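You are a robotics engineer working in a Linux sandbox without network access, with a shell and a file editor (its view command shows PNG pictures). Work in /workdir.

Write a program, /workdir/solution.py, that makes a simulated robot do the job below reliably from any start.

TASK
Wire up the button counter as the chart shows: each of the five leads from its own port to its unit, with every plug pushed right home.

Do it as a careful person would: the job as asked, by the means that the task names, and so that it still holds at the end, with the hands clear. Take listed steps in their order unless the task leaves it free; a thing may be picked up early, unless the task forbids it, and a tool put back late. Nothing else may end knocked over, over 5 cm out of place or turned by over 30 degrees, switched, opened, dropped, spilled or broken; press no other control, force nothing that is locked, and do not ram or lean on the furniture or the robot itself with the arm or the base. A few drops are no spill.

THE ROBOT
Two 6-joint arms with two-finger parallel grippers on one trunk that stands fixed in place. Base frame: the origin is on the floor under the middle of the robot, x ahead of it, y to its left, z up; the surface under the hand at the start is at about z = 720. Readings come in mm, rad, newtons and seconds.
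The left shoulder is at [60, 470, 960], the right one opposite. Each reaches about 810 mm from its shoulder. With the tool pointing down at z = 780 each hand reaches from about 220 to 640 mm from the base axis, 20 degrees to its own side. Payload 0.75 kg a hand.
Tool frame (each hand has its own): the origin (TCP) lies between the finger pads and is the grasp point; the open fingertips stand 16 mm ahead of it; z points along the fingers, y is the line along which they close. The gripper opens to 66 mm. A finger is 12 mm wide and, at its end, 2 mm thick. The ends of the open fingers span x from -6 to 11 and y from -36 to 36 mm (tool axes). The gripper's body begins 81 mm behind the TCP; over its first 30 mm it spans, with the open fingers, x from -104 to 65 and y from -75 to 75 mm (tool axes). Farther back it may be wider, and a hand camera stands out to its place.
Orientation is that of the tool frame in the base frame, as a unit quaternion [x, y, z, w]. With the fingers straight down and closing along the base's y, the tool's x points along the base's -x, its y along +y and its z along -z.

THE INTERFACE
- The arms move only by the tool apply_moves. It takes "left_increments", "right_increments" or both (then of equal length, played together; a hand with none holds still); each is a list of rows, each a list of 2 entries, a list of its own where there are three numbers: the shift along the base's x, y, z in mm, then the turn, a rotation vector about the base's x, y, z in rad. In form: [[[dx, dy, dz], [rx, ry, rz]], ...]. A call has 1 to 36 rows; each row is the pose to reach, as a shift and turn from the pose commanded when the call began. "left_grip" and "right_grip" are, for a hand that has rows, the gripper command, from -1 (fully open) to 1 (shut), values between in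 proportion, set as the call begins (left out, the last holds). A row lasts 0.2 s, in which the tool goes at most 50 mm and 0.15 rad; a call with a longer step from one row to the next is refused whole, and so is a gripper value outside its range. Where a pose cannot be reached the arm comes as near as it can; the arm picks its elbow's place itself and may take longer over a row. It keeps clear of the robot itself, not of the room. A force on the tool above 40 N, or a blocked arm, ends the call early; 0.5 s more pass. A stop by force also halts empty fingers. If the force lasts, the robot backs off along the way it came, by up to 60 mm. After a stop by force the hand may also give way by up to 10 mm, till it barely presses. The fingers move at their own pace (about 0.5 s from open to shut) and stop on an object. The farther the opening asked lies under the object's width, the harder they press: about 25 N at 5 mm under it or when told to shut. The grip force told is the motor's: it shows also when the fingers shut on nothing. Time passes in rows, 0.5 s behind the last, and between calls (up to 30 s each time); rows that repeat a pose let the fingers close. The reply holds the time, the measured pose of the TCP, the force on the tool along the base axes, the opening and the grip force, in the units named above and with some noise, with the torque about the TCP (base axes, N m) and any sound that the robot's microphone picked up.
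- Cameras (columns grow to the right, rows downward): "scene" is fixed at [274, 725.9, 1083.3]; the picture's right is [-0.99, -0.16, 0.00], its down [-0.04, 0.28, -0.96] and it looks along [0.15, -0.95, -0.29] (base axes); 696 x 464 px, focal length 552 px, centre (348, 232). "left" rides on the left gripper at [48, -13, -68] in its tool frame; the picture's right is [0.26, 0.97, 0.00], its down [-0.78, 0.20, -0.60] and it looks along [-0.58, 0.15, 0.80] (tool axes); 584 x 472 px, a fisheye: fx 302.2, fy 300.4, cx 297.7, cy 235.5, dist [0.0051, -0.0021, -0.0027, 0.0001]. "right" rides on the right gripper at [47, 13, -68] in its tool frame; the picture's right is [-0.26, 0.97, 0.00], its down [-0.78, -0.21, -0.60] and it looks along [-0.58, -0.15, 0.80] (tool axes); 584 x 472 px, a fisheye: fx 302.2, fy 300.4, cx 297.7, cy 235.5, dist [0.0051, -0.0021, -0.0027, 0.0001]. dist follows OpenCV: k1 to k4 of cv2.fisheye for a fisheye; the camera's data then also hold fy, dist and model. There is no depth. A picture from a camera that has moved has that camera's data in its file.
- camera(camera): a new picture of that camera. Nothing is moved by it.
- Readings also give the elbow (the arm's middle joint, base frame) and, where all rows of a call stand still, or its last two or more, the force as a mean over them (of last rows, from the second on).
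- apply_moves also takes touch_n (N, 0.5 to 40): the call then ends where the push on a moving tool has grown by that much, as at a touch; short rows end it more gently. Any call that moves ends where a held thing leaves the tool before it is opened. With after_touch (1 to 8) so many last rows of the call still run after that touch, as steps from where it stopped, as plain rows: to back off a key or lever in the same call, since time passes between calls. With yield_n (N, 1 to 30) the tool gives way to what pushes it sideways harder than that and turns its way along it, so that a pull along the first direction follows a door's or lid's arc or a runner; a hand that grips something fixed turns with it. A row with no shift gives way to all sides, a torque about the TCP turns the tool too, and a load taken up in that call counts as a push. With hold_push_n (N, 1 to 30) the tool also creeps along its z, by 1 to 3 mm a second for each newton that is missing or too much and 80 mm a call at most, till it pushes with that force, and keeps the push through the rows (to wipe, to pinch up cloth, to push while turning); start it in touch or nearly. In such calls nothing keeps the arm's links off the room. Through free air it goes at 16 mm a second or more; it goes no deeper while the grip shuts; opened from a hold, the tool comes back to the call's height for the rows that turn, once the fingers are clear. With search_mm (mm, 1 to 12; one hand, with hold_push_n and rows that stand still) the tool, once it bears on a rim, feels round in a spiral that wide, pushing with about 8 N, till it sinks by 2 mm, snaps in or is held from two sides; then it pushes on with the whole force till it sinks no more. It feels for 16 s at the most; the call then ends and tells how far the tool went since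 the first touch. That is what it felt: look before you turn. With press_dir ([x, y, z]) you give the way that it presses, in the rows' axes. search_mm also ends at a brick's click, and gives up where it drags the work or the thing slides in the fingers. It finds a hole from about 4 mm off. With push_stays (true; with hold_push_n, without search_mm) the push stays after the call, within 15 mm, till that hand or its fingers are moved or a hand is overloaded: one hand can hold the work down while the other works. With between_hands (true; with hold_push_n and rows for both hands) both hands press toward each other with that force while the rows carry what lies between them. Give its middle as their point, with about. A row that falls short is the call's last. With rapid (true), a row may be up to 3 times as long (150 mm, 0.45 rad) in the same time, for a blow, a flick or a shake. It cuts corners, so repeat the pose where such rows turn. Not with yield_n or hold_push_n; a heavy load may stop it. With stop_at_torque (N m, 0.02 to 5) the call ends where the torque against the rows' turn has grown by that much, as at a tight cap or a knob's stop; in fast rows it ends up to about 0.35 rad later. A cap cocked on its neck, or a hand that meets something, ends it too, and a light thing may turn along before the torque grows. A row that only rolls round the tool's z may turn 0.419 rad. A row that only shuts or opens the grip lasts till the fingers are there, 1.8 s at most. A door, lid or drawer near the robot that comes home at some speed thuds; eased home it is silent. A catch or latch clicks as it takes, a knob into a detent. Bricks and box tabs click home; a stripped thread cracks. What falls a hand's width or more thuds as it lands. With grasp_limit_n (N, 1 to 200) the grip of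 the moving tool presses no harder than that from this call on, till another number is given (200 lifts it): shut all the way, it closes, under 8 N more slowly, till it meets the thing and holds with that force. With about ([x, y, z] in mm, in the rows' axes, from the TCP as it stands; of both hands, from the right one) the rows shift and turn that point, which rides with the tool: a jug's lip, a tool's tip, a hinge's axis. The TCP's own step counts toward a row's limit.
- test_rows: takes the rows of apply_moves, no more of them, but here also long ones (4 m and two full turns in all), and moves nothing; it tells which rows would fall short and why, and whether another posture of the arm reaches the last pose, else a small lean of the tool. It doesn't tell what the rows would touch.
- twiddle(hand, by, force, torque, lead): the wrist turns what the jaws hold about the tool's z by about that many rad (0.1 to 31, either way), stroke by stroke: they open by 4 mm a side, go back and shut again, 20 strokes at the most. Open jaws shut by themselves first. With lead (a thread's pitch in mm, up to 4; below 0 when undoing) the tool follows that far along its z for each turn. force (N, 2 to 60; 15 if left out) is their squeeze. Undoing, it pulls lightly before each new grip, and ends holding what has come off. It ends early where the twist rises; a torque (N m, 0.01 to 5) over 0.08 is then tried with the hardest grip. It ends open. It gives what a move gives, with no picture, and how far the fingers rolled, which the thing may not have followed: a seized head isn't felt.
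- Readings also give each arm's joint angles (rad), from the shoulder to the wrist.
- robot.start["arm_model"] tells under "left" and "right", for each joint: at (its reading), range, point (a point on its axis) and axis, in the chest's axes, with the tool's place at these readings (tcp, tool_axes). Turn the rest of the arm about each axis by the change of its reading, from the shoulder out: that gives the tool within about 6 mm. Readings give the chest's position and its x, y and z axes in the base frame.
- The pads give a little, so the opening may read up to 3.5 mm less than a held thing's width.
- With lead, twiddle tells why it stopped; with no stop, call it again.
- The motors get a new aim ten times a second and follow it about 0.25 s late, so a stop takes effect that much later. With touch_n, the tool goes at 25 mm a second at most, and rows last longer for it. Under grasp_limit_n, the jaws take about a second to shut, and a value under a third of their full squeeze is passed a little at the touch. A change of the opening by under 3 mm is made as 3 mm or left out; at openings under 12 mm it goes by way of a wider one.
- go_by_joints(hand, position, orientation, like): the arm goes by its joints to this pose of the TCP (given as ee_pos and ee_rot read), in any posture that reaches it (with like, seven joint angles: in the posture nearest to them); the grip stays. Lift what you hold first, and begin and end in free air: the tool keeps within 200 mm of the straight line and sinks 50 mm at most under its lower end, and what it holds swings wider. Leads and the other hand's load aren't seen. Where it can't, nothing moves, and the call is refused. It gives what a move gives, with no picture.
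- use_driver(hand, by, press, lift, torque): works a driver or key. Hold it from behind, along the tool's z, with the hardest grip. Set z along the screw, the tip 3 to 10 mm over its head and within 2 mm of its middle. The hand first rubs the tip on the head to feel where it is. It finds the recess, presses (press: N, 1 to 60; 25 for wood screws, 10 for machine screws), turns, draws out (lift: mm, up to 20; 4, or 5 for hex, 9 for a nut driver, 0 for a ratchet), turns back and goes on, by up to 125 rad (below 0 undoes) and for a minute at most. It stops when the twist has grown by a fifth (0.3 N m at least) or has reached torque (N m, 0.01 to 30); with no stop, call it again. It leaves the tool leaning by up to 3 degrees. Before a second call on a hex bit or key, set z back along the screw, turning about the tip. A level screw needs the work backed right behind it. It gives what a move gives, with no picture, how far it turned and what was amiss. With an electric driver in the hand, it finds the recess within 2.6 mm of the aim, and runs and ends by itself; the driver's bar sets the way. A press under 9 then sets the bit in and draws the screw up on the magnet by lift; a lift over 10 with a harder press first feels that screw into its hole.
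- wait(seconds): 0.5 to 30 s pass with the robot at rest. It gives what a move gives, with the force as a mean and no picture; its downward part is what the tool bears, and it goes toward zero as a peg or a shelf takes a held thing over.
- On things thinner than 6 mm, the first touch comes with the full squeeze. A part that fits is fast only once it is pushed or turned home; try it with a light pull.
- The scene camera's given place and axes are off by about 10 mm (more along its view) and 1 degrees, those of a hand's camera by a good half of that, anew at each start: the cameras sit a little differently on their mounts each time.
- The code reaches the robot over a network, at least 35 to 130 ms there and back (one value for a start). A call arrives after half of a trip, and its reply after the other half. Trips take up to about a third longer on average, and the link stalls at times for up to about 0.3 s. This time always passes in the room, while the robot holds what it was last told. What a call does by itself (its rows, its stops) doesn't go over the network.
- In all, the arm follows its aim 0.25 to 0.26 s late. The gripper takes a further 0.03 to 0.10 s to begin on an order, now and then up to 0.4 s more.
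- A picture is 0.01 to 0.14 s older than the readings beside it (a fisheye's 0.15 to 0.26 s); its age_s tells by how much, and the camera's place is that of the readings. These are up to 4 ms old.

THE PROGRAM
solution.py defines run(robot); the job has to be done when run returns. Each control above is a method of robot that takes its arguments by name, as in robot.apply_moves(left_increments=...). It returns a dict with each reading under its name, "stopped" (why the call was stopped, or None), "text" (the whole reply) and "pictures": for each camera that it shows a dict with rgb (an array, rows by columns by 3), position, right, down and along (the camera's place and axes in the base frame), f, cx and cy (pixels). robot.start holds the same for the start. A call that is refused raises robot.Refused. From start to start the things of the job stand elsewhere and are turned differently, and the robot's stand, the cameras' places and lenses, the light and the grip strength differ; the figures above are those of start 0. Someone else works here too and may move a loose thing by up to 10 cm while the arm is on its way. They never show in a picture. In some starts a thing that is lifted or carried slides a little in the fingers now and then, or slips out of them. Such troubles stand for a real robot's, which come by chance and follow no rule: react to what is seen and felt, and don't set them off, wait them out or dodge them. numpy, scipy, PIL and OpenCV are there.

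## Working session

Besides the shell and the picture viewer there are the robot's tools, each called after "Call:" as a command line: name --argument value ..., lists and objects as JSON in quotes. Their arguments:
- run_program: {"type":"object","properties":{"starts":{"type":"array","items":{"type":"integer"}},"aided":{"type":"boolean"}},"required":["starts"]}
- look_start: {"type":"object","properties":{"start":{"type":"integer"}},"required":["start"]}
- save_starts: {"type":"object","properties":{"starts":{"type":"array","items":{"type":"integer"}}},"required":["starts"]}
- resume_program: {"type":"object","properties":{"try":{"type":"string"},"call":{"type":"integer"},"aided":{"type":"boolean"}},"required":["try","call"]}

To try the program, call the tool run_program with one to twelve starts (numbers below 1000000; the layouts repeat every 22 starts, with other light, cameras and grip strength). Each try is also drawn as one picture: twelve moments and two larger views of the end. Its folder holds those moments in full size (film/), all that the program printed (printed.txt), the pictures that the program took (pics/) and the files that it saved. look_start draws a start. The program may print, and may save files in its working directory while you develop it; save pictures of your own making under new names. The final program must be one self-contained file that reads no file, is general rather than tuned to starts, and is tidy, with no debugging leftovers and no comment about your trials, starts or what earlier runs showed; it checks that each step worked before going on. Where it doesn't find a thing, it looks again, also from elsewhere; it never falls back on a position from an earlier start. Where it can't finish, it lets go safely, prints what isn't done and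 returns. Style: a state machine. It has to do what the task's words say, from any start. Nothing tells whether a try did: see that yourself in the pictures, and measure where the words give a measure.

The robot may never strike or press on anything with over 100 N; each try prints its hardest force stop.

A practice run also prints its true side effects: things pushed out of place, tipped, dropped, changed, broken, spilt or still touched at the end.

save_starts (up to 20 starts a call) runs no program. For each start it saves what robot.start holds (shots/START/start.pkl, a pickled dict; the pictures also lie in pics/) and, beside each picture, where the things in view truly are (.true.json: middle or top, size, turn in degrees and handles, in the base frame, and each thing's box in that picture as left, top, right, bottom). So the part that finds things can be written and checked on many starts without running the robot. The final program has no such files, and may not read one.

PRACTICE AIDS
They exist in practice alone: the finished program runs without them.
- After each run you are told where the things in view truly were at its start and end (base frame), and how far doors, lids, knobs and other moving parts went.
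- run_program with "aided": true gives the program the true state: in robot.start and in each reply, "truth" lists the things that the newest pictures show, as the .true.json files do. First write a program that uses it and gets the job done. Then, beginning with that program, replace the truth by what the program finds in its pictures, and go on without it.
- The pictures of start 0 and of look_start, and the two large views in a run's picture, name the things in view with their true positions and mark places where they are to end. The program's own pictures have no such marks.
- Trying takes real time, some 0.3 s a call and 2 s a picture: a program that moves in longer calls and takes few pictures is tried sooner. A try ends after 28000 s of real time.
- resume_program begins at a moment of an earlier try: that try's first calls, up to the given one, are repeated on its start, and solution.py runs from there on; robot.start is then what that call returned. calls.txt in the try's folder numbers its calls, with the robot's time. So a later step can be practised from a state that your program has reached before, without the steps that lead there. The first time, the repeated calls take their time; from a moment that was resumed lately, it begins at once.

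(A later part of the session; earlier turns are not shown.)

```bash
cd /workdir && ls -la && cat build.sh && wc -l src/*.py *.py && cat src/a_geometry.py
```

```text
total 176
drwxr-xr-x  9 agent agent  4096 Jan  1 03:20 .
drwxr-xr-x 22 root  root   4096 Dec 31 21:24 ..
drwxr-xr-x  2 agent agent  4096 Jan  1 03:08 __pycache__
-rw-r--r--  1 agent agent  2344 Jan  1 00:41 ba.py
-rwxr-xr-x  1 agent agent    48 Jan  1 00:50 build.sh
-rw-r--r--  1 agent agent 34720 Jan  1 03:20 core.py
-rw-r--r--  1 agent agent  1893 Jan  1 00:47 dev.py
-rw-r--r--  1 agent agent  1245 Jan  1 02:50 devrun.py
-rw-r--r--  1 agent agent  2745 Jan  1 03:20 exp.py
-rw-r--r--  1 agent agent  1994 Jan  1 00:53 ffit.py
-rw-r--r--  1 agent agent  2712 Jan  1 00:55 ffit2.py
-rw-r--r--  1 agent agent  3415 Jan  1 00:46 font.py
-rw-r--r--  1 agent agent  1370 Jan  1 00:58 fr.py
-rw-r--r--  1 agent agent   882 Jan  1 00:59 fr2.py
-rw-r--r--  1 agent agent  1684 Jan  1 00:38 geo.py
-rw-r--r--  1 agent agent  2423 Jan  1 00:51 kfit.py
-rw-r--r--  1 agent agent  2131 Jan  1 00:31 kin.py
-rw-r--r--  1 agent agent  1935 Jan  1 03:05 lagfit.py
-rw-r--r--  1 agent agent   837 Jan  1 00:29 mont.py
-rw-r--r--  1 agent agent  1326 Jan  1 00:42 ortho.py
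-rw-r--r--  1 agent agent  2518 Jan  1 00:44 ortho2.py
-rw-r--r--  1 agent agent   855 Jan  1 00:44 ortho3.py
-rw-r--r--  1 agent agent   845 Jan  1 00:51 ov.py
-rw-r--r--  1 agent agent  5139 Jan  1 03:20 pfit.py
drwxr-xr-x  2 agent agent  4096 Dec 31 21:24 pics
-rw-r--r--  1 agent agent  1319 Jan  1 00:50 reg.py
drwxr-xr-x 23 agent agent  4096 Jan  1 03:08 runs
-rw-r--r--  1 agent agent  1940 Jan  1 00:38 sfm.py
drwxr-xr-x 42 agent agent  4096 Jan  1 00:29 shots
-rw-r--r--  1 agent agent  1625 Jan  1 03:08 solution.py
drwxr-xr-x  2 agent agent  4096 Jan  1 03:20 src
drwxr-xr-x  3 agent agent  4096 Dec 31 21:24 start0
-rw-r--r--  1 agent agent  1763 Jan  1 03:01 stiff.py
-rw-r--r--  1 agent agent  1208 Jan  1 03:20 tfind.py
drwxr-xr-x  2 agent agent  4096 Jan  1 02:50 tmp
#!/bin/bash
cd /workdir; cat src/*.py > core.py
   118 src/a_geometry.py
   147 src/b_board.py
   253 src/c_arm.py
   158 src/d_plugs.py
    37 ba.py
   676 core.py
    31 dev.py
    26 devrun.py
    46 exp.py
    33 ffit.py
    46 ffit2.py
    56 font.py
    29 fr.py
    16 fr2.py
    34 geo.py
    44 kfit.py
    46 kin.py
    33 lagfit.py
    15 mont.py
    27 ortho.py
    47 ortho2.py
    17 ortho3.py
    17 ov.py
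    83 pfit.py
    25 reg.py
    45 sfm.py
    27 solution.py
    30 stiff.py
    22 tfind.py
  2184 total
from typing import NamedTuple

import cv2
import numpy as np
from scipy.spatial.transform import Rotation

# ---------------------------------------------------------------- geometry
# Lengths are in mm. A pose is a 4 x 4 matrix.

UP = np.array([0.0, 0.0, 1.0])


def pose_of(rotation=np.eye(3), position=(0, 0, 0)):
    pose = np.eye(4)
    pose[:3, :3], pose[:3, 3] = rotation, position
    return pose


def shift(x=0.0, y=0.0, z=0.0):
    return pose_of(position=(x, y, z))


def turn(yaw=0.0, pitch=0.0, roll=0.0):
    """A turn about z, then y, then x, in degrees."""
    return pose_of(Rotation.from_euler("ZYX", [yaw, pitch, roll], degrees=True).as_matrix())


def inv(pose):
    return pose_of(pose[:3, :3].T, -pose[:3, :3].T @ pose[:3, 3])


def apply(pose, points):
    return np.asarray(points, float) @ pose[:3, :3].T + pose[:3, 3]


def twist(step):
    """The pose that a shift and a rotation vector (six numbers) stand for."""
    return pose_of(cv2.Rodrigues(np.array(step[3:6], float))[0], step[:3])


def untwist(pose):
    return np.r_[pose[:3, 3], Rotation.from_matrix(pose[:3, :3]).as_rotvec()]


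def unit(vectors):
    return vectors / (np.linalg.norm(vectors, axis=-1, keepdims=True) + 1e-12)


def heading(pose):
    """The direction of a pose's x axis on the table, in degrees."""
    return np.degrees(np.arctan2(pose[1, 0], pose[0, 0]))


def solve(residuals, start, spread, soft=1.0, rounds=6):
    """Robust Gauss-Newton fit of parameters that are expected within `spread` of zero.

    `residuals` gives one row for each measurement, in units of its noise.
    Returns the parameters, their covariance and the size of each row's misfit.
    """
    x, spread = np.array(start, float), np.asarray(spread, float)
    for _ in range(rounds):
        r = residuals(x)
        r = r.reshape(len(r), -1)
        weight = np.repeat(1 / (1 + (r ** 2).sum(1) / soft ** 2), r.shape[1])
        jac = np.array([(residuals(x + 1e-3 * step).ravel() - r.ravel()) * 1e3 for step in np.diag(spread)])
        normal = (jac * weight) @ jac.T + np.eye(len(x))
        x -= spread * np.linalg.solve(normal, (jac * weight) @ r.ravel() + x / spread)
    r = residuals(x)
    return x, np.linalg.inv(normal) * np.outer(spread, spread), np.linalg.norm(r.reshape(len(r), -1), axis=1)


class Picture:
    """A hand camera's picture with its fisheye lens. Points are given in the camera's own frame."""

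    def __init__(self, data):
        self.rgb = data["rgb"].astype(np.float32)
        self.grey, self.tints = self.rgb.mean(2), {}
        self.focal = np.array([data["f"], data["fy"]])
        self.centre = np.array([data["cx"], data["cy"]])
        self.dist = np.r_[np.asarray(data["dist"])[::-1], 1.0]
        axes = Rotation.from_matrix(np.array([data["right"], data["down"], data["along"]]).T)
        self.read_pose = pose_of(axes.as_matrix(), data["position"])

    def project(self, points):
        radius = np.hypot(points[..., 0], points[..., 1]) + 1e-9
        angle = np.arctan2(radius, points[..., 2])
        bent = np.where(angle < 1.3, np.polyval(self.dist, angle ** 2), 2.0) * angle
        return points[..., :2] * (bent / radius)[..., None] * self.focal + self.centre

    def rays(self, pixels):
        flat = (np.asarray(pixels, float) - self.centre) / self.focal
        bent = np.linalg.norm(flat, axis=-1, keepdims=True) + 1e-9
        angle = bent
        for _ in range(4):
            angle = bent / np.polyval(self.dist, angle ** 2)
        return np.concatenate([flat * np.sin(angle) / bent, np.cos(angle)], -1)

    def shows(self, pixels, margin=4):
        """Which pixels lie inside both the frame and the lens's circle."""
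        size = np.array(self.grey.shape[::-1])
        inside = np.all((pixels >= margin) & (pixels < size - margin), -1)
        return inside & (np.linalg.norm(pixels - self.centre, axis=-1) < 1.04 * self.focal[0] - margin)

    def sample(self, pixels, image=None):
        pixels = np.ascontiguousarray(pixels, np.float32)
        return cv2.remap(self.grey if image is None else image, pixels, None, cv2.INTER_LINEAR,
                         borderMode=cv2.BORDER_REPLICATE)


def summit(values):
    """The place of an array's highest value, to a fraction of a cell, and that value."""
    index = np.unravel_index(np.argmax(values), values.shape)
    place = np.array(index, float)
    for axis, i in enumerate(index):
        if 0 < i < values.shape[axis] - 1:
            a, b, c = (values[index[:axis] + (i + k,) + index[axis + 1:]] for k in (-1, 0, 1))
            place[axis] += 0.5 * (a - c) / min(a - 2 * b + c, -1e-9)
    return place, float(values[index])
```

```bash
cd /workdir && cat src/b_board.py
```

```text
# ---------------------------------------------------------------- the board
# Board frame: the origin is the mouth of the POWER port, x runs into the units' common
# front plane, y to the left and z up.

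PORT_HEIGHT = 45.5

# Strokes of the capitals printed on the units: advance and polylines, in percent of their height.
GLYPHS = {
    "A": (105, [[14, 6, 52, 94, 91, 6], [30, 33, 75, 33]]),
    "B": (105, [[20, 8, 20, 92, 65, 92, 80, 84, 82, 66, 62, 52, 20, 52], [62, 52, 84, 42, 88, 26, 80, 13, 62, 8, 20, 8]]),
    "C": (105, [[88, 72, 76, 88, 55, 93, 32, 87, 19, 68, 16, 50, 19, 32, 32, 13, 55, 7, 77, 13, 89, 30]]),
    "D": (105, [[20, 8, 20, 92, 52, 92, 76, 83, 88, 62, 88, 38, 76, 17, 52, 8, 20, 8]]),
    "E": (97, [[81, 92, 20, 92, 20, 8, 83, 8], [20, 51, 76, 51]]),
    "F": (89, [[75, 92, 20, 92, 20, 8], [20, 48, 73, 48]]),
    "G": (113, [[90, 74, 78, 88, 56, 93, 32, 87, 19, 68, 16, 50, 19, 32, 33, 13, 58, 7, 80, 12, 94, 22, 94, 44, 64, 44]]),
    "I": (42, [[21, 8, 21, 92]]),
    "L": (89, [[20, 92, 20, 8, 76, 8]]),
    "N": (105, [[19, 8, 19, 92, 27, 92, 78, 8, 86, 8, 86, 92]]),
    "O": (113, [[56, 93, 32, 87, 19, 68, 16, 50, 19, 32, 32, 13, 56, 7, 81, 13, 94, 32, 97, 50, 94, 68, 81, 87, 56, 93]]),
    "P": (97, [[20, 8, 20, 92, 60, 92, 77, 85, 82, 68, 77, 51, 60, 43, 20, 43]]),
    "R": (105, [[20, 8, 20, 92, 65, 92, 82, 85, 87, 70, 82, 54, 65, 46, 20, 46], [62, 46, 88, 8]]),
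    "S": (97, [[78, 77, 68, 90, 48, 94, 27, 89, 18, 74, 26, 60, 48, 52, 72, 43, 81, 28, 72, 12, 48, 7, 25, 11, 15, 25]]),
    "T": (89, [[10, 92, 79, 92], [44, 92, 44, 8]]),
    "U": (105, [[19, 92, 19, 36, 26, 15, 52, 7, 79, 15, 86, 36, 86, 92]]),
    "W": (137, [[12, 92, 37, 8, 69, 92, 100, 8, 125, 92]]),
    "Y": (97, [[14, 92, 48, 44, 83, 92], [48, 44, 48, 8]]),
    " ": (40, []),
}
KERNING = {"AT": -11, "TA": -11, "TO": -3, "RY": -5}

# The print: text, middle (y, z), height of the letters, and +1 for light ink or -1 for dark.
WORDS = [
    ("IN", 344.1, 17.6, 8.5, 1), ("FEEDER", 344.0, -22.7, 9.63, 1),
    ("OUT", 194.8, 17.65, 8.49, 1), ("GATE", 194.8, -22.7, 9.39, 1),
    ("GATE", 79.9, 17.7, 8.52, -1), ("FEEDER", 40.0, 17.65, 5.6, -1), ("POWER", 0.0, 17.65, 5.95, -1),
    ("PRINT", -39.8, 17.7, 7.54, -1), ("START", -79.85, 17.65, 6.98, -1), ("BUTTON COUNTER", 0.1, -22.75, 9.39, -1),
    ("OUT", -167.8, 17.65, 8.49, -1), ("START", -167.9, -22.75, 9.38, -1),
    ("USB", -267.6, 17.65, 8.49, 1), ("LABELS", -267.6, -22.7, 9.36, 1),
    ("OUT", -374.2, 17.65, 8.47, 1), ("BATTERY", -374.2, -22.7, 8.44, 1),
]


class Panel:
    """The print on the units' fronts, by which a camera finds where it is."""

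    CELL, LEFT, TOP = 0.125, 440.0, 50.0

    def __init__(self):
        self.ink = np.zeros((800, 7200), np.float32)
        self.words, self.letters = [], []
        for text, y, z, height, sign in WORDS:
            scale = height / 100
            advances = [GLYPHS[c][0] + KERNING.get(text[i:i + 2], 0) for i, c in enumerate(text)]
            left = y + sum(advances) * scale / 2
            self.words.append((y, z, left - y + 0.5, height / 2 + 2))
            for letter, advance in zip(text, advances):
                width, strokes = GLYPHS[letter]
                for stroke in strokes:
                    self._draw(np.c_[left - np.array(stroke[::2]) * scale, z + (np.array(stroke[1::2]) - 50) * scale],
                               0.19 * height, sign)
                if strokes:
                    self.letters.append((left - width * scale / 2, z, max(width, 90) * scale / 2, height / 2 + 1.2))
                left -= advance * scale

    def _draw(self, line, thickness, sign):
        cells = np.round(([self.LEFT, self.TOP] - line) / self.CELL * 16).astype(np.int32)
        cv2.polylines(self.ink, [cells], False, sign, int(round(thickness / self.CELL)), shift=4)

    def _template(self, ys, zs, blur):
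        """The print at these places, blurred by so many mm along y and z."""
        columns, rows = (self.LEFT - ys) / self.CELL, (self.TOP - zs) / self.CELL
        c0, r0 = int(columns[0]) - 40, int(rows[0]) - 40
        patch = self.ink[r0:int(rows[-1]) + 42, c0:int(columns[-1]) + 42]
        patch = cv2.GaussianBlur(patch, (0, 0), blur[0] / self.CELL, sigmaY=blur[1] / self.CELL)
        return cv2.remap(patch, *np.meshgrid(np.float32(columns - c0), np.float32(rows - r0)), cv2.INTER_LINEAR)

    def _likeness(self, picture, view, mark, reach, cell):
        """How well a mark matches the picture at each shift within reach; None where it can't be seen."""
        y, z, half_width, half_height = mark
        probe = picture.project(apply(view, [[0, y, z], [0, y + 1, z], [0, y, z + 1]]))
        across, upward = probe[1] - probe[0], probe[2] - probe[0]
        area = abs(across[0] * upward[1] - across[1] * upward[0]) + 1e-9
        grain = np.array([np.linalg.norm(upward), np.linalg.norm(across)]) / area
        if not picture.shows(probe[0], 8) or grain.max() > 1.7:
            return None
        n = int(np.ceil(reach / cell))
        ny, nz = int(half_width / cell) + n, int(half_height / cell) + n
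        ys, zs = y - cell * np.arange(-ny, ny + 1), z - cell * np.arange(-nz, nz + 1)
        plane = np.stack(np.broadcast_arrays(0.0, ys[None, :], zs[:, None]), -1)
        seen = picture.sample(picture.project(apply(view, plane)))
        template = self._template(ys[n:-n], zs[n:-n], np.maximum(0.8 * grain, 0.5 * cell))
        return cv2.matchTemplate(seen, template, cv2.TM_CCOEFF_NORMED)

    def _match(self, picture, camera, marks, reach, cell, least):
        """The marks that are found within reach of where they are expected: board points and pixels."""
        view, points, places = inv(camera), [], []
        for mark in marks:
            likeness = self._likeness(picture, view, mark, reach, cell)
            if likeness is None:
                continue
            place, score = summit(likeness)
            n = len(likeness) // 2
            if score > least and np.abs(place - n).max() < n:
                points.append([0, mark[0], mark[1]])
                places.append([0, mark[0] - (place[1] - n) * cell, mark[1] - (place[0] - n) * cell])
        points, places = np.reshape(points, (-1, 3)), np.reshape(places, (-1, 3))
        return points, picture.project(apply(view, places))

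    def vote(self, picture, camera, reach):
        """Slides the camera along the fronts to where most words agree. Returns their support and its pose."""
        view = inv(camera)
        maps = [self._likeness(picture, view, word, reach, 1.0) for word in self.words]
        maps = [cv2.dilate(np.maximum(m - 0.4, 0), np.ones((5, 7))) * word[2] ** 0.5
                for m, word in zip(maps, self.words) if m is not None]
        if not maps:
            return 0.0, camera
        total = cv2.GaussianBlur(sum(maps), (0, 0), 1.5)
        place, support = summit(total)
        down, right = place - len(total) // 2
        return support, shift(0, right, down) @ camera

    def register(self, picture, camera, spread, stages):
        """Refines a camera's pose in the board frame. Returns it with the letters that bear it out.

        `spread` is how far off the pose may be (mm, rad); each stage names marks and how far to seek them.
        """
        step, points, pixels = np.zeros(6), np.zeros((0, 3)), np.zeros((0, 2))
        for marks, reach in stages:
            points, pixels = self._match(picture, camera @ twist(step), marks, reach, 0.25 + reach / 20, 0.72)
            if not len(points):
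                continue
            for noise in (0.25 * reach + 1, 0.3):
                step, _, misfit = solve(
                    lambda x: (picture.project(apply(inv(camera @ twist(x)), points)) - pixels) / noise,
                    step, np.repeat(spread, 3), soft=2.0, rounds=4)
            points, pixels = points[misfit < 4], pixels[misfit < 4]
        return camera @ twist(step), points, pixels

    def search(self, picture, camera):
        """Finds a camera's pose from a guess that may be many cm and some degrees off."""
        guesses = [shift(x, *camera[1:3, 3]) @ turn(yaw) @ pose_of(camera[:3, :3])
                   for x in np.minimum(camera[0, 3] + np.arange(-80, 81, 16), -60) for yaw in (-12, -6, 0, 6, 12)]
        votes = sorted((self.vote(picture, guess, 45) for guess in guesses), key=lambda v: -v[0])
        stages = [(self.words, 8), (self.words, 8), (self.letters, 3), (self.letters, 1.5)]
        return max((self.register(picture, v[1], (25, 0.1), stages) for v in votes[:4]), key=lambda f: len(f[1]))
```

```bash
cd /workdir && cat src/c_arm.py
```

```text
# ---------------------------------------------------------------- the arms

def hand_pose(x, y, z, yaw=0.0, lean=0.0):
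    """The tool's pose with the fingers pointing down, and `lean` degrees forward along the heading `yaw`."""
    return shift(x, y, z) @ turn(yaw, 180 - lean)


class Linkage:
    """The six joints of one arm, in the base frame."""

    JOINTS = [0, 1, 3, 4, 5, 6]
    SCALE = np.array([1, 1, 1, 200, 200, 200.0])

    def __init__(self, start, side):
        model = {name: np.array(value, float) for name, value in start["arm_model"][side].items()}
        chest = pose_of(Rotation.from_matrix(np.transpose(start["chest axes"])).as_matrix(), start["chest position"])
        self.at, self.range = model["at"][self.JOINTS], model["range"][self.JOINTS]
        self.points = apply(chest, model["point"][self.JOINTS])
        self.axes = unit(model["axis"][self.JOINTS] @ chest[:3, :3].T)
        self.tool = chest @ pose_of(Rotation.from_matrix(model["tool_axes"].T).as_matrix(), model["tcp"])
        self.wrist = apply(inv(self.tool), self.points[4])
        self.screws = np.zeros((6, 4, 4))
        self.screws[:, :3, :3] = np.cross(np.eye(3), self.axes[:, None])
        self.screws[:, :3, 3] = np.cross(self.points, self.axes)

    def forward(self, angles):
        """The tool's pose, with the joints' axes and a point on each; also for many postures at once."""
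        change = (angles - self.at)[..., None, None]
        links = np.eye(4) + np.sin(change) * self.screws + (1 - np.cos(change)) * (self.screws @ self.screws)
        for i in range(1, 6):
            links[..., i, :, :] = links[..., i - 1, :, :] @ links[..., i, :, :]
        axes = (links[..., :3, :3] @ self.axes[..., None])[..., 0]
        points = (links[..., :3, :3] @ self.points[..., None])[..., 0] + links[..., :3, 3]
        return links[..., 5, :, :] @ self.tool, axes, points

    def loads(self, angles):
        """The lever, in m, with which the hand's weight bears on each joint."""
        tool, axes, points = self.forward(angles)
        hand = tool[..., None, :3, 3] - 110 * tool[..., None, :3, 2]
        return (np.cross(hand - points, -UP) * axes).sum(-1) / 1000

    def bearing(self, tool):
        """The direction from the shoulder to the wrist, and the tool's heading against it, in rad."""
        x, y, _ = apply(tool, self.wrist) - self.points[1]
        side = complex(tool[0, 1], tool[1, 1])
        return np.arctan2(y, x), np.angle(side / complex(-y, x))

    def inverse(self, tool, angles=None):
        """The posture that comes nearest to a pose, and by how many mm it misses."""
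        if angles is None:
            angles = np.array([0, 0.5, 1.1, 0, 1.3, 0])
            swing, roll = np.subtract(self.bearing(tool), self.bearing(self.tool))
            angles[[0, 5]] = self.at[[0, 5]] + [swing, roll] * np.sign(self.axes[[0, 5], 2])
        for _ in range(25):
            pose, axes, points = self.forward(angles)
            miss = self.SCALE * np.r_[tool[:3, 3] - pose[:3, 3], cv2.Rodrigues(tool[:3, :3] @ pose[:3, :3].T)[0][:, 0]]
            if miss @ miss < 1e-3:
                break
            jac = np.c_[np.cross(axes, pose[:3, 3] - points), axes] * self.SCALE
            step = np.linalg.solve(jac @ jac.T + 50 * np.eye(6), jac @ miss)
            angles = np.clip(angles + step * min(1, 0.4 / np.abs(step).max()), *self.range.T)
        return angles, np.linalg.norm(miss)


class Arm:
    """One arm with its hand and camera. Poses are true ones, in the board frame."""

    PLAY = np.array([5.5, 11.5, 8.0, 3.0, 2.5, 6.0]) / 1000
    SAG = np.array([0.0, 42.0, 34.0, 80.0, 80.0, 0.0]) / 1000
    # How large its errors may be: the joints' offsets and sag, and the camera's seat on the hand.
    ERRORS = np.r_[np.full(6, 0.035), 0.001, 0.03, 0.03, 0.05, 0.05, 0.05, 5, 5, 8, np.full(3, 0.01)]

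    def __init__(self, rig, side):
        start = rig.robot.start
        self.rig, self.side, self.sign = rig, side, 1 if side == "left" else -1
        self.linkage = Linkage(start, side)
        self.errors, self.lag = np.zeros(len(self.ERRORS)), np.zeros(6)
        self.lens = Picture(start["pictures"][side])
        self.mount = inv(self.linkage.tool) @ self.lens.read_pose
        self.sightings = []
        self._read(start)

    def _read(self, reply):
        self.reply = reply
        self.width, self.squeeze = reply[self.side + "_grip_width"], reply[self.side + "_grasp_force"]
        self.force = np.array(reply[self.side + "_force"], float)
        tool = pose_of(Rotation.from_quat(reply[self.side + "_ee_rot"]).as_matrix(), reply[self.side + "_ee_pos"])
        self.angles = self.linkage.inverse(tool, np.array(reply[self.side + "_joint angles"])[Linkage.JOINTS])[0]

    def _bend(self, angles, errors):
        return errors[:6] + errors[6:12] * self.linkage.loads(angles)

    def camera_in_base(self, angles, errors):
        return self.linkage.forward(angles + self._bend(angles, errors))[0] @ self.mount @ twist(errors[12:])

    @property
    def seat(self):
        """The camera's pose in the tool frame."""
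        return self.mount @ twist(self.errors[12:])

    @property
    def pose(self):
        return inv(self.rig.board) @ self.linkage.forward(self.angles + self._bend(self.angles, self.errors))[0]

    def posture(self, pose):
        """The joints' readings at a pose, and by how many mm they miss it."""
        angles, miss = self.linkage.inverse(self.rig.board @ pose)
        return angles - self._bend(angles, self.errors), miss

    def strain(self, pose):
        """0 for a pose within easy reach, 1 at the limit of what is safely reached, more beyond."""
        wrist = apply(self.rig.board @ pose, self.linkage.wrist) - self.linkage.points[1]
        stretch = (np.linalg.norm(wrist) - 540) / 48
        if stretch > 1.3:
            return stretch
        angles, miss = self.posture(pose)
        spare = np.minimum(angles - self.linkage.range[:, 0], self.linkage.range[:, 1] - angles)
        return max(0, miss, stretch, (0.4 - spare[[0, 1, 3, 4, 5]].min()) / 0.3, (0.55 - angles[4]) / 0.3,
                   (abs(angles[3]) - 1.3) / 0.6)

    def _command(self, angles, lag):
        """The pose to command so that the joints rest at these readings."""
        return self.linkage.forward(angles + lag - self.SAG * self.linkage.loads(angles))[0]

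    def _run(self, path, lags, opening=None, **options):
        """One call: a row for each posture, aimed beyond it by its lag. False if it was stopped."""
        before, first = self.angles, self._command(self.angles, self.lag)
        rows = [[(pose[:3, 3] - first[:3, 3]).tolist(), untwist(pose @ inv(first))[3:].tolist()]
                for pose in self._command(np.array(path), np.array(lags))]
        if opening is not None:
            options[self.side + "_grip"] = 1 - opening / 33
        self._read(self.rig.robot.apply_moves(**{self.side + "_increments": rows}, **options))
        if self.reply["stopped"]:
            self.lag = np.clip(self.lag + self.angles - before, -self.PLAY, self.PLAY) / 2
        else:
            self.lag = path[-1] + lags[-1] - self.angles
        return not self.reply["stopped"]

    def _line(self, start, end, pace, ease):
        """Postures between two others that keep the tool on a straight line, `pace` mm apart."""
        poses = self.linkage.forward(np.array([start, end]))[0]
        length = max(np.linalg.norm(poses[1, :3, 3] - poses[0, :3, 3]), 2.8 * pace * np.linalg.norm(end - start), 0.1)
        tail = [length - rest for rest in (0.45 * pace, 0.1 * pace, 0) if rest == 0 or ease and length > 2 * rest]
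        shares = np.r_[np.linspace(0, tail[0], int(tail[0] / pace) + 2)[1:], tail[1:]][:, None] / length
        path, places = start + shares * (end - start), poses[0, :3, 3] + shares * (poses[1, :3, 3] - poses[0, :3, 3])
        for _ in range(3):
            tools, axes, points = self.linkage.forward(path)
            jac = np.cross(axes[:, :3], tools[:, None, :3, 3] - points[:, :3]).swapaxes(1, 2)
            path[:, :3] += np.linalg.solve(jac, (places - tools[:, :3, 3])[..., None])[..., 0]
        return list(path)

    def move(self, *poses, pace=32.0, **options):
        """Goes through the poses, aiming beyond them by the joints' friction. False if it was stopped."""
        self.lag = np.clip(self.lag, -1.3 * self.PLAY, 1.3 * self.PLAY)
        line = [self.angles]
        for pose in poses:
            line += self._line(line[-1], self.posture(pose)[0], pace, pose is poses[-1])
        states = [np.array([self.angles, self.lag])]
        for angles in line[1:]:
            change, lag = angles - states[-1][0], states[-1][1]
            way = np.sign(change) * (np.abs(change) > 0.05 * self.PLAY)
            lag = np.where(way != 0, way * np.maximum(way * lag, 0.85 * self.PLAY), lag)
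            step = untwist(inv(self._command(*states[-1])) @ self._command(angles, lag))
            parts = int(max(np.linalg.norm(step[:3]) / 46, np.linalg.norm(step[3:]) / 0.138)) + 1
            states += list(np.linspace(states[-1], [angles, lag], parts + 1)[1:])
        states = np.array(states[1:] + states[-1:])
        return all(self._run(*states[i:i + 36].swapaxes(0, 1), **options) for i in range(0, len(states), 36))

    def settle(self, pose, within=1.0):
        """Takes up what is left of the way to a pose."""
        for _ in range(4):
            miss = untwist(inv(pose) @ self.pose)
            if np.linalg.norm(miss * [1, 1, 1, 60, 60, 60]) < within:
                return True
            if not self.move(pose):
                break
        return False

    def stay(self, rows=1, **options):
        """Rows that stand still, for the fingers to move."""
        return self._run([self.angles] * rows, [self.lag] * rows, **options)

    def look(self):
        """A picture, with the camera's pose as the calibration tells it."""
        picture = Picture(self.rig.robot.camera(camera=self.side)["pictures"][self.side])
        picture.angles = self.linkage.inverse(picture.read_pose @ inv(self.mount), self.angles)[0]
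        picture.arm, picture.width = self, self.width
        return picture

    def camera(self, picture):
        return inv(self.rig.board) @ self.camera_in_base(picture.angles, self.errors)


class Rig:
    """Both arms and the board, with the errors of their readings learnt from sightings of the print."""

    USUAL_BOARD = shift(520, -70, 720 + PORT_HEIGHT)
    BOARD_SPREAD = [100, 100, 5, 0.2]

    def __init__(self, robot):
        self.robot, self.panel = robot, Panel()
        self.board_offset = np.zeros(4)
        self.arms = [Arm(self, "right"), Arm(self, "left")]

    def _board(self, offset):
        return self.USUAL_BOARD @ twist([*offset[:3], 0, 0, offset[3]])

    @property
    def board(self):
        return self._board(self.board_offset)

    def calibrate(self):
        """Fits the board's place and the arms' errors to all sightings."""
        batches = []
        for arm, part in zip(self.arms, np.split(np.arange(4, 4 + 2 * len(Arm.ERRORS)), 2)):
            if arm.sightings:
                angles, points, pixels = zip(*arm.sightings)
                index = np.repeat(np.arange(len(points)), [len(p) for p in points])
                batches.append((arm, part, np.array(angles), index, np.vstack(points), np.vstack(pixels)))

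        def residuals(x):
            rows = []
            for arm, part, angles, index, points, pixels in batches:
                cameras = arm.camera_in_base(angles, x[part])[index]
                rays = np.einsum("nij,ni->nj", cameras[:, :3, :3], apply(self._board(x), points) - cameras[:, :3, 3])
                rows.append(arm.lens.project(rays) - pixels)
            return np.vstack(rows)

        x = np.concatenate([self.board_offset] + [arm.errors for arm in self.arms])
        spread = np.concatenate([self.BOARD_SPREAD] + [Arm.ERRORS for _ in self.arms])
        for soft in (30, 2):
            x, self.covariance, self.misfit = solve(residuals, x, spread, soft, rounds=2)
        self.board_offset = x[:4]
        self.arms[0].errors, self.arms[1].errors = np.split(x[4:], 2)

    def sight(self, picture):
        """Finds the print in a picture and learns from it. Returns how many letters were found."""
        arm, panel = picture.arm, self.panel
        camera, known = arm.camera(picture), len(arm.sightings)
        if known == 0:
            found = max((panel.search(picture, shift(0, y) @ camera) for y in (0, -65, 65)), key=lambda f: len(f[1]))
        elif known < 5:
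            stages = [(panel.words, 8), (panel.words, 6), (panel.letters, 3), (panel.letters, 1.5)]
            found = panel.register(picture, panel.vote(picture, camera, 35)[1], (15, 0.08), stages)
        else:
            found = panel.register(picture, camera, (2, 0.01), [(panel.letters, 3), (panel.letters, 1.5)])
        _, points, pixels = found
        if len(points) >= (14 if known < 5 else 6):
            arm.sightings.append((picture.angles, points, pixels))
            self.calibrate()
        return len(points)
```

```bash
cd /workdir && cat src/d_plugs.py
```

```text
# ---------------------------------------------------------------- the leads
# Plug frame: the origin is the middle of the body's front, where the pin starts; x runs along the pin.

BODY_LENGTH, BODY_HEIGHT, BODY_ROUNDING = 31.7, 12.0, 2.4
LYING = BODY_HEIGHT / 2 - PORT_HEIGHT


class Lead(NamedTuple):
    colour: str
    hue: tuple
    width: float
    pin: float
    length: float
    ports: dict


# The wiring as the chart gives it: each lead's two sockets, left one first, with their places along the fronts.
LEADS = [
    Lead("blue", (-0.75, -0.2, 0.95), 12.9, 14, 330, {"gate": 194.8, "GATE": 80.0}),
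    Lead("red", (1.0, -0.5, -0.5), 12.9, 30, 480, {"feeder": 344.0, "FEEDER": 40.0}),
    Lead("black", (), 12.6, 10, 560, {"POWER": 0.0, "battery": -374.2}),
    Lead("green", (-0.7, 0.8, -0.1), 16.8, 9, 440, {"PRINT": -40.0, "label printer": -267.6}),
    Lead("yellow", (0.65, 0.35, -1.0), 12.9, 14, 300, {"START": -80.0, "start key": -167.8}),
]


def tint(picture, lead):
    """How much each pixel looks like a lead's colour, from 0 to 1."""
    if lead.colour not in picture.tints:
        pixels = picture.rgb[::4, ::4].reshape(-1, 3)
        greyish = pixels[np.ptp(pixels, axis=1) < 0.3 * pixels.max(1)]
        bright = greyish[greyish.sum(1) > np.percentile(greyish.sum(1), 70)]
        light = picture.rgb / np.median(bright, axis=0)
        if lead.hue:
            grey = light.mean(2, keepdims=True)
            chroma, hue = (light - grey) / (grey + 0.05), unit(np.array(lead.hue))
            along = chroma @ hue
            likeness = (along - 1.2 * np.linalg.norm(chroma - along[..., None] * hue, axis=2) - 0.1) / 0.25
        else:
            around = cv2.blur(cv2.dilate(light.min(2), np.ones((41, 41))), (21, 21))
            likeness = np.minimum((0.6 - light.max(2) / np.clip(around, 0.4, 1.1)) / 0.2,
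                                  (0.14 - np.ptp(light, axis=2)) / 0.05)
        picture.tints[lead.colour] = np.clip(likeness, 0, 1).astype(np.float32)
    return picture.tints[lead.colour]


def outline(lead, eye, held):
    """Points on a plug's outline as seen from `eye`, with the outward direction at each."""
    half = np.array([BODY_LENGTH, lead.width, BODY_HEIGHT]) / 2 - BODY_ROUNDING
    middle = np.array([-BODY_LENGTH / 2, 0, 0])
    seen_from, points, normals = eye - middle, [], []
    for along, i, j in ((0, 1, 2), (1, 2, 0), (2, 0, 1)):
        for side_i, side_j in ((-1, -1), (-1, 1), (1, -1), (1, 1)):
            if (side_i * seen_from[i] > half[i]) == (side_j * seen_from[j] > half[j]):
                continue
            corner = np.roll([0, side_i, side_j], along) * half
            shares = np.linspace(-0.9, 0.9, 12 if along == 0 else 6)
            if along == 0 and held and side_i * seen_from[1] > 0:
                shares = np.linspace(-1, -0.7, 4)
            if along == 1 and side_j < 0 and side_i < 0:
                shares = np.array([-1, -0.9, 0.9, 1])
            normal = unit(np.cross(np.eye(3)[along], corner - seen_from))
            normal *= np.sign(normal @ corner)
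            points.append(middle + corner + np.outer(shares, np.eye(3)[along] * half) + BODY_ROUNDING * normal)
            normals.append(np.tile(normal, (len(shares), 1)))
    back = np.linspace(5, 9.5, 4)[:, None]
    for normal in unit(np.cross([[1, 0, 0], [-1, 0, 0]], eye)):
        points.append((BODY_LENGTH + back) * [-1, 0, 0] + normal * (4.15 - 0.145 * back))
        normals.append(np.tile(normal, (len(back), 1)))
    return np.vstack(points), np.vstack(normals)


def find_edges(picture, lead, view, points, normals, reach):
    """Seeks the rim of a lead's colour across an outline. Returns pixels, outward directions and which were found."""
    seen = apply(view, points)
    pixels = picture.project(seen)
    along = np.cross(seen, normals @ view[:3, :3].T)
    along = unit(picture.project(seen + 0.2 * unit(along)) - pixels)
    outward = along[:, ::-1] * [-1, 1]
    outward *= np.sign(((picture.project(apply(view, points + 0.2 * normals)) - pixels) * outward).sum(1))[:, None]
    line = pixels[:, None] + np.arange(-reach - 3, reach + 3.1, 0.5)[:, None] * outward[:, None]
    colour = sum(picture.sample(line + k * along[:, None], picture.rgb) for k in (-1, 0, 1)) / 3
    likeness = picture.sample(line, tint(picture, lead))
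    falls = np.clip(2 * (likeness[:, :-12] - likeness[:, 12:]) - 0.4, 0, 1)
    peaks = [summit(row) for row in np.linalg.norm(colour[:, 8:-4] - colour[:, 4:-8], axis=2) * falls]
    offset = np.array([place[0] / 2 - reach for place, _ in peaks])
    found = (np.array([height for _, height in peaks]) > 10) & (np.abs(offset) < reach) & picture.shows(pixels)
    return pixels + offset[:, None] * outward, outward, found


def fit_plug(picture, camera, lead, guess, spread, held=False):
    """Fits a plug's outline in a picture, starting from a guess that is off by about `spread` (mm, rad).

    Returns its pose, in the frame of `camera` and `guess`, and the share of its outline that was seen there.
    """
    step, middle = np.zeros(6), shift(-BODY_LENGTH / 2)

    def plug(x):
        return guess @ middle @ twist(x) @ inv(middle)

    scale = picture.focal[0] / np.linalg.norm(apply(inv(camera) @ guess, middle[:3, 3]))
    for reach in np.maximum(np.round(np.array([5, 3.5, 2, 1, 0.6]) * scale), 2):
        view = inv(camera) @ plug(step)
        points, normals = outline(lead, inv(view)[:3, 3], held)
        pixels, outward, found = find_edges(picture, lead, view, points, normals, reach)
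        if found.sum() < 8:
            return guess, 0.0
        noise = max(0.35, 0.15 * reach)
        step, _, misfit = solve(
            lambda x: ((picture.project(apply(inv(camera) @ plug(x), points)) - pixels) * outward).sum(1)[found] / noise,
            step, spread, soft=2.0, rounds=3)
    return plug(step), float((misfit * noise < 0.9).sum() / len(points))


def table_map(picture, camera, image, centre, radius, height=LYING + 3):
    """An image laid flat on the table around a pose, in cells of 1 mm; its rows run along that pose's y."""
    x, y = np.meshgrid(*[np.arange(-radius, radius + 1.0)] * 2)
    points = apply(centre, np.stack([x, y, 0 * x], -1))
    points[..., 2] = height
    pixels = picture.project(apply(inv(camera), points))
    return picture.sample(pixels, image) * (picture.shows(pixels) & (points[..., 0] < -4))


def plug_pattern(lead, degrees):
    """Weights that answer to a plug seen from above: its colour on body and boot, none beside or before it."""
    x, y = np.meshgrid(*[np.arange(-32, 33.0)] * 2)
    angle = np.radians(degrees)
    along, across = x * np.cos(angle) + y * np.sin(angle), np.abs(y * np.cos(angle) - x * np.sin(angle))
    half = lead.width / 2
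    parts = [((np.abs(along) < 14) & (across < half - 1), 0.75), ((along < -17) & (along > -29) & (across < 2.5), 0.25),
             ((np.abs(along) < 28) & (across > half + 2.5) & (across < half + 6), -0.6),
             ((along > 19) & (along < 26) & (across < 4), -0.3)]
    return sum(part * (weight / part.sum()) for part, weight in parts).astype(np.float32)


def find_plugs(picture, camera, lead, around, radius):
    """The plugs of a lead that a picture shows lying within `radius` of a place, best seen first."""
    colour = table_map(picture, camera, tint(picture, lead), shift(*around[:2]), radius + 32)
    thick = cv2.blur(colour, (9, 9)) - 0.6 * cv2.blur(colour, (41, 41))
    patterns, plugs = [plug_pattern(lead, degrees) for degrees in range(0, 360, 10)], []
    padded = np.pad(colour, 46)
    for _ in range(8):
        row, column = np.unravel_index(np.argmax(thick), thick.shape)
        if thick[row, column] < 0.45:
            break
        cv2.circle(thick, (int(column), int(row)), 18, 0, -1)
        patch = padded[row:row + 93, column:column + 93]
        place, score = summit(np.array([cv2.matchTemplate(patch, pattern, cv2.TM_CCORR) for pattern in patterns]))
        if score < 0.55:
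            continue
        x, y = np.array(around[:2]) + [column, row] + place[:0:-1] - 14 - radius - 32
        guess = shift(x, y, LYING) @ turn(10 * place[0]) @ shift(BODY_LENGTH / 2)
        pose, share = fit_plug(picture, camera, lead, guess, [4, 4, 1.5, 0.08, 0.05, 0.15])
        if share > 0.5 and all(np.linalg.norm(pose[:3, 3] - other[:3, 3]) > 9 for other, _ in plugs):
            plugs.append((pose, share))
    return sorted(plugs, key=lambda plug: -plug[1])
```

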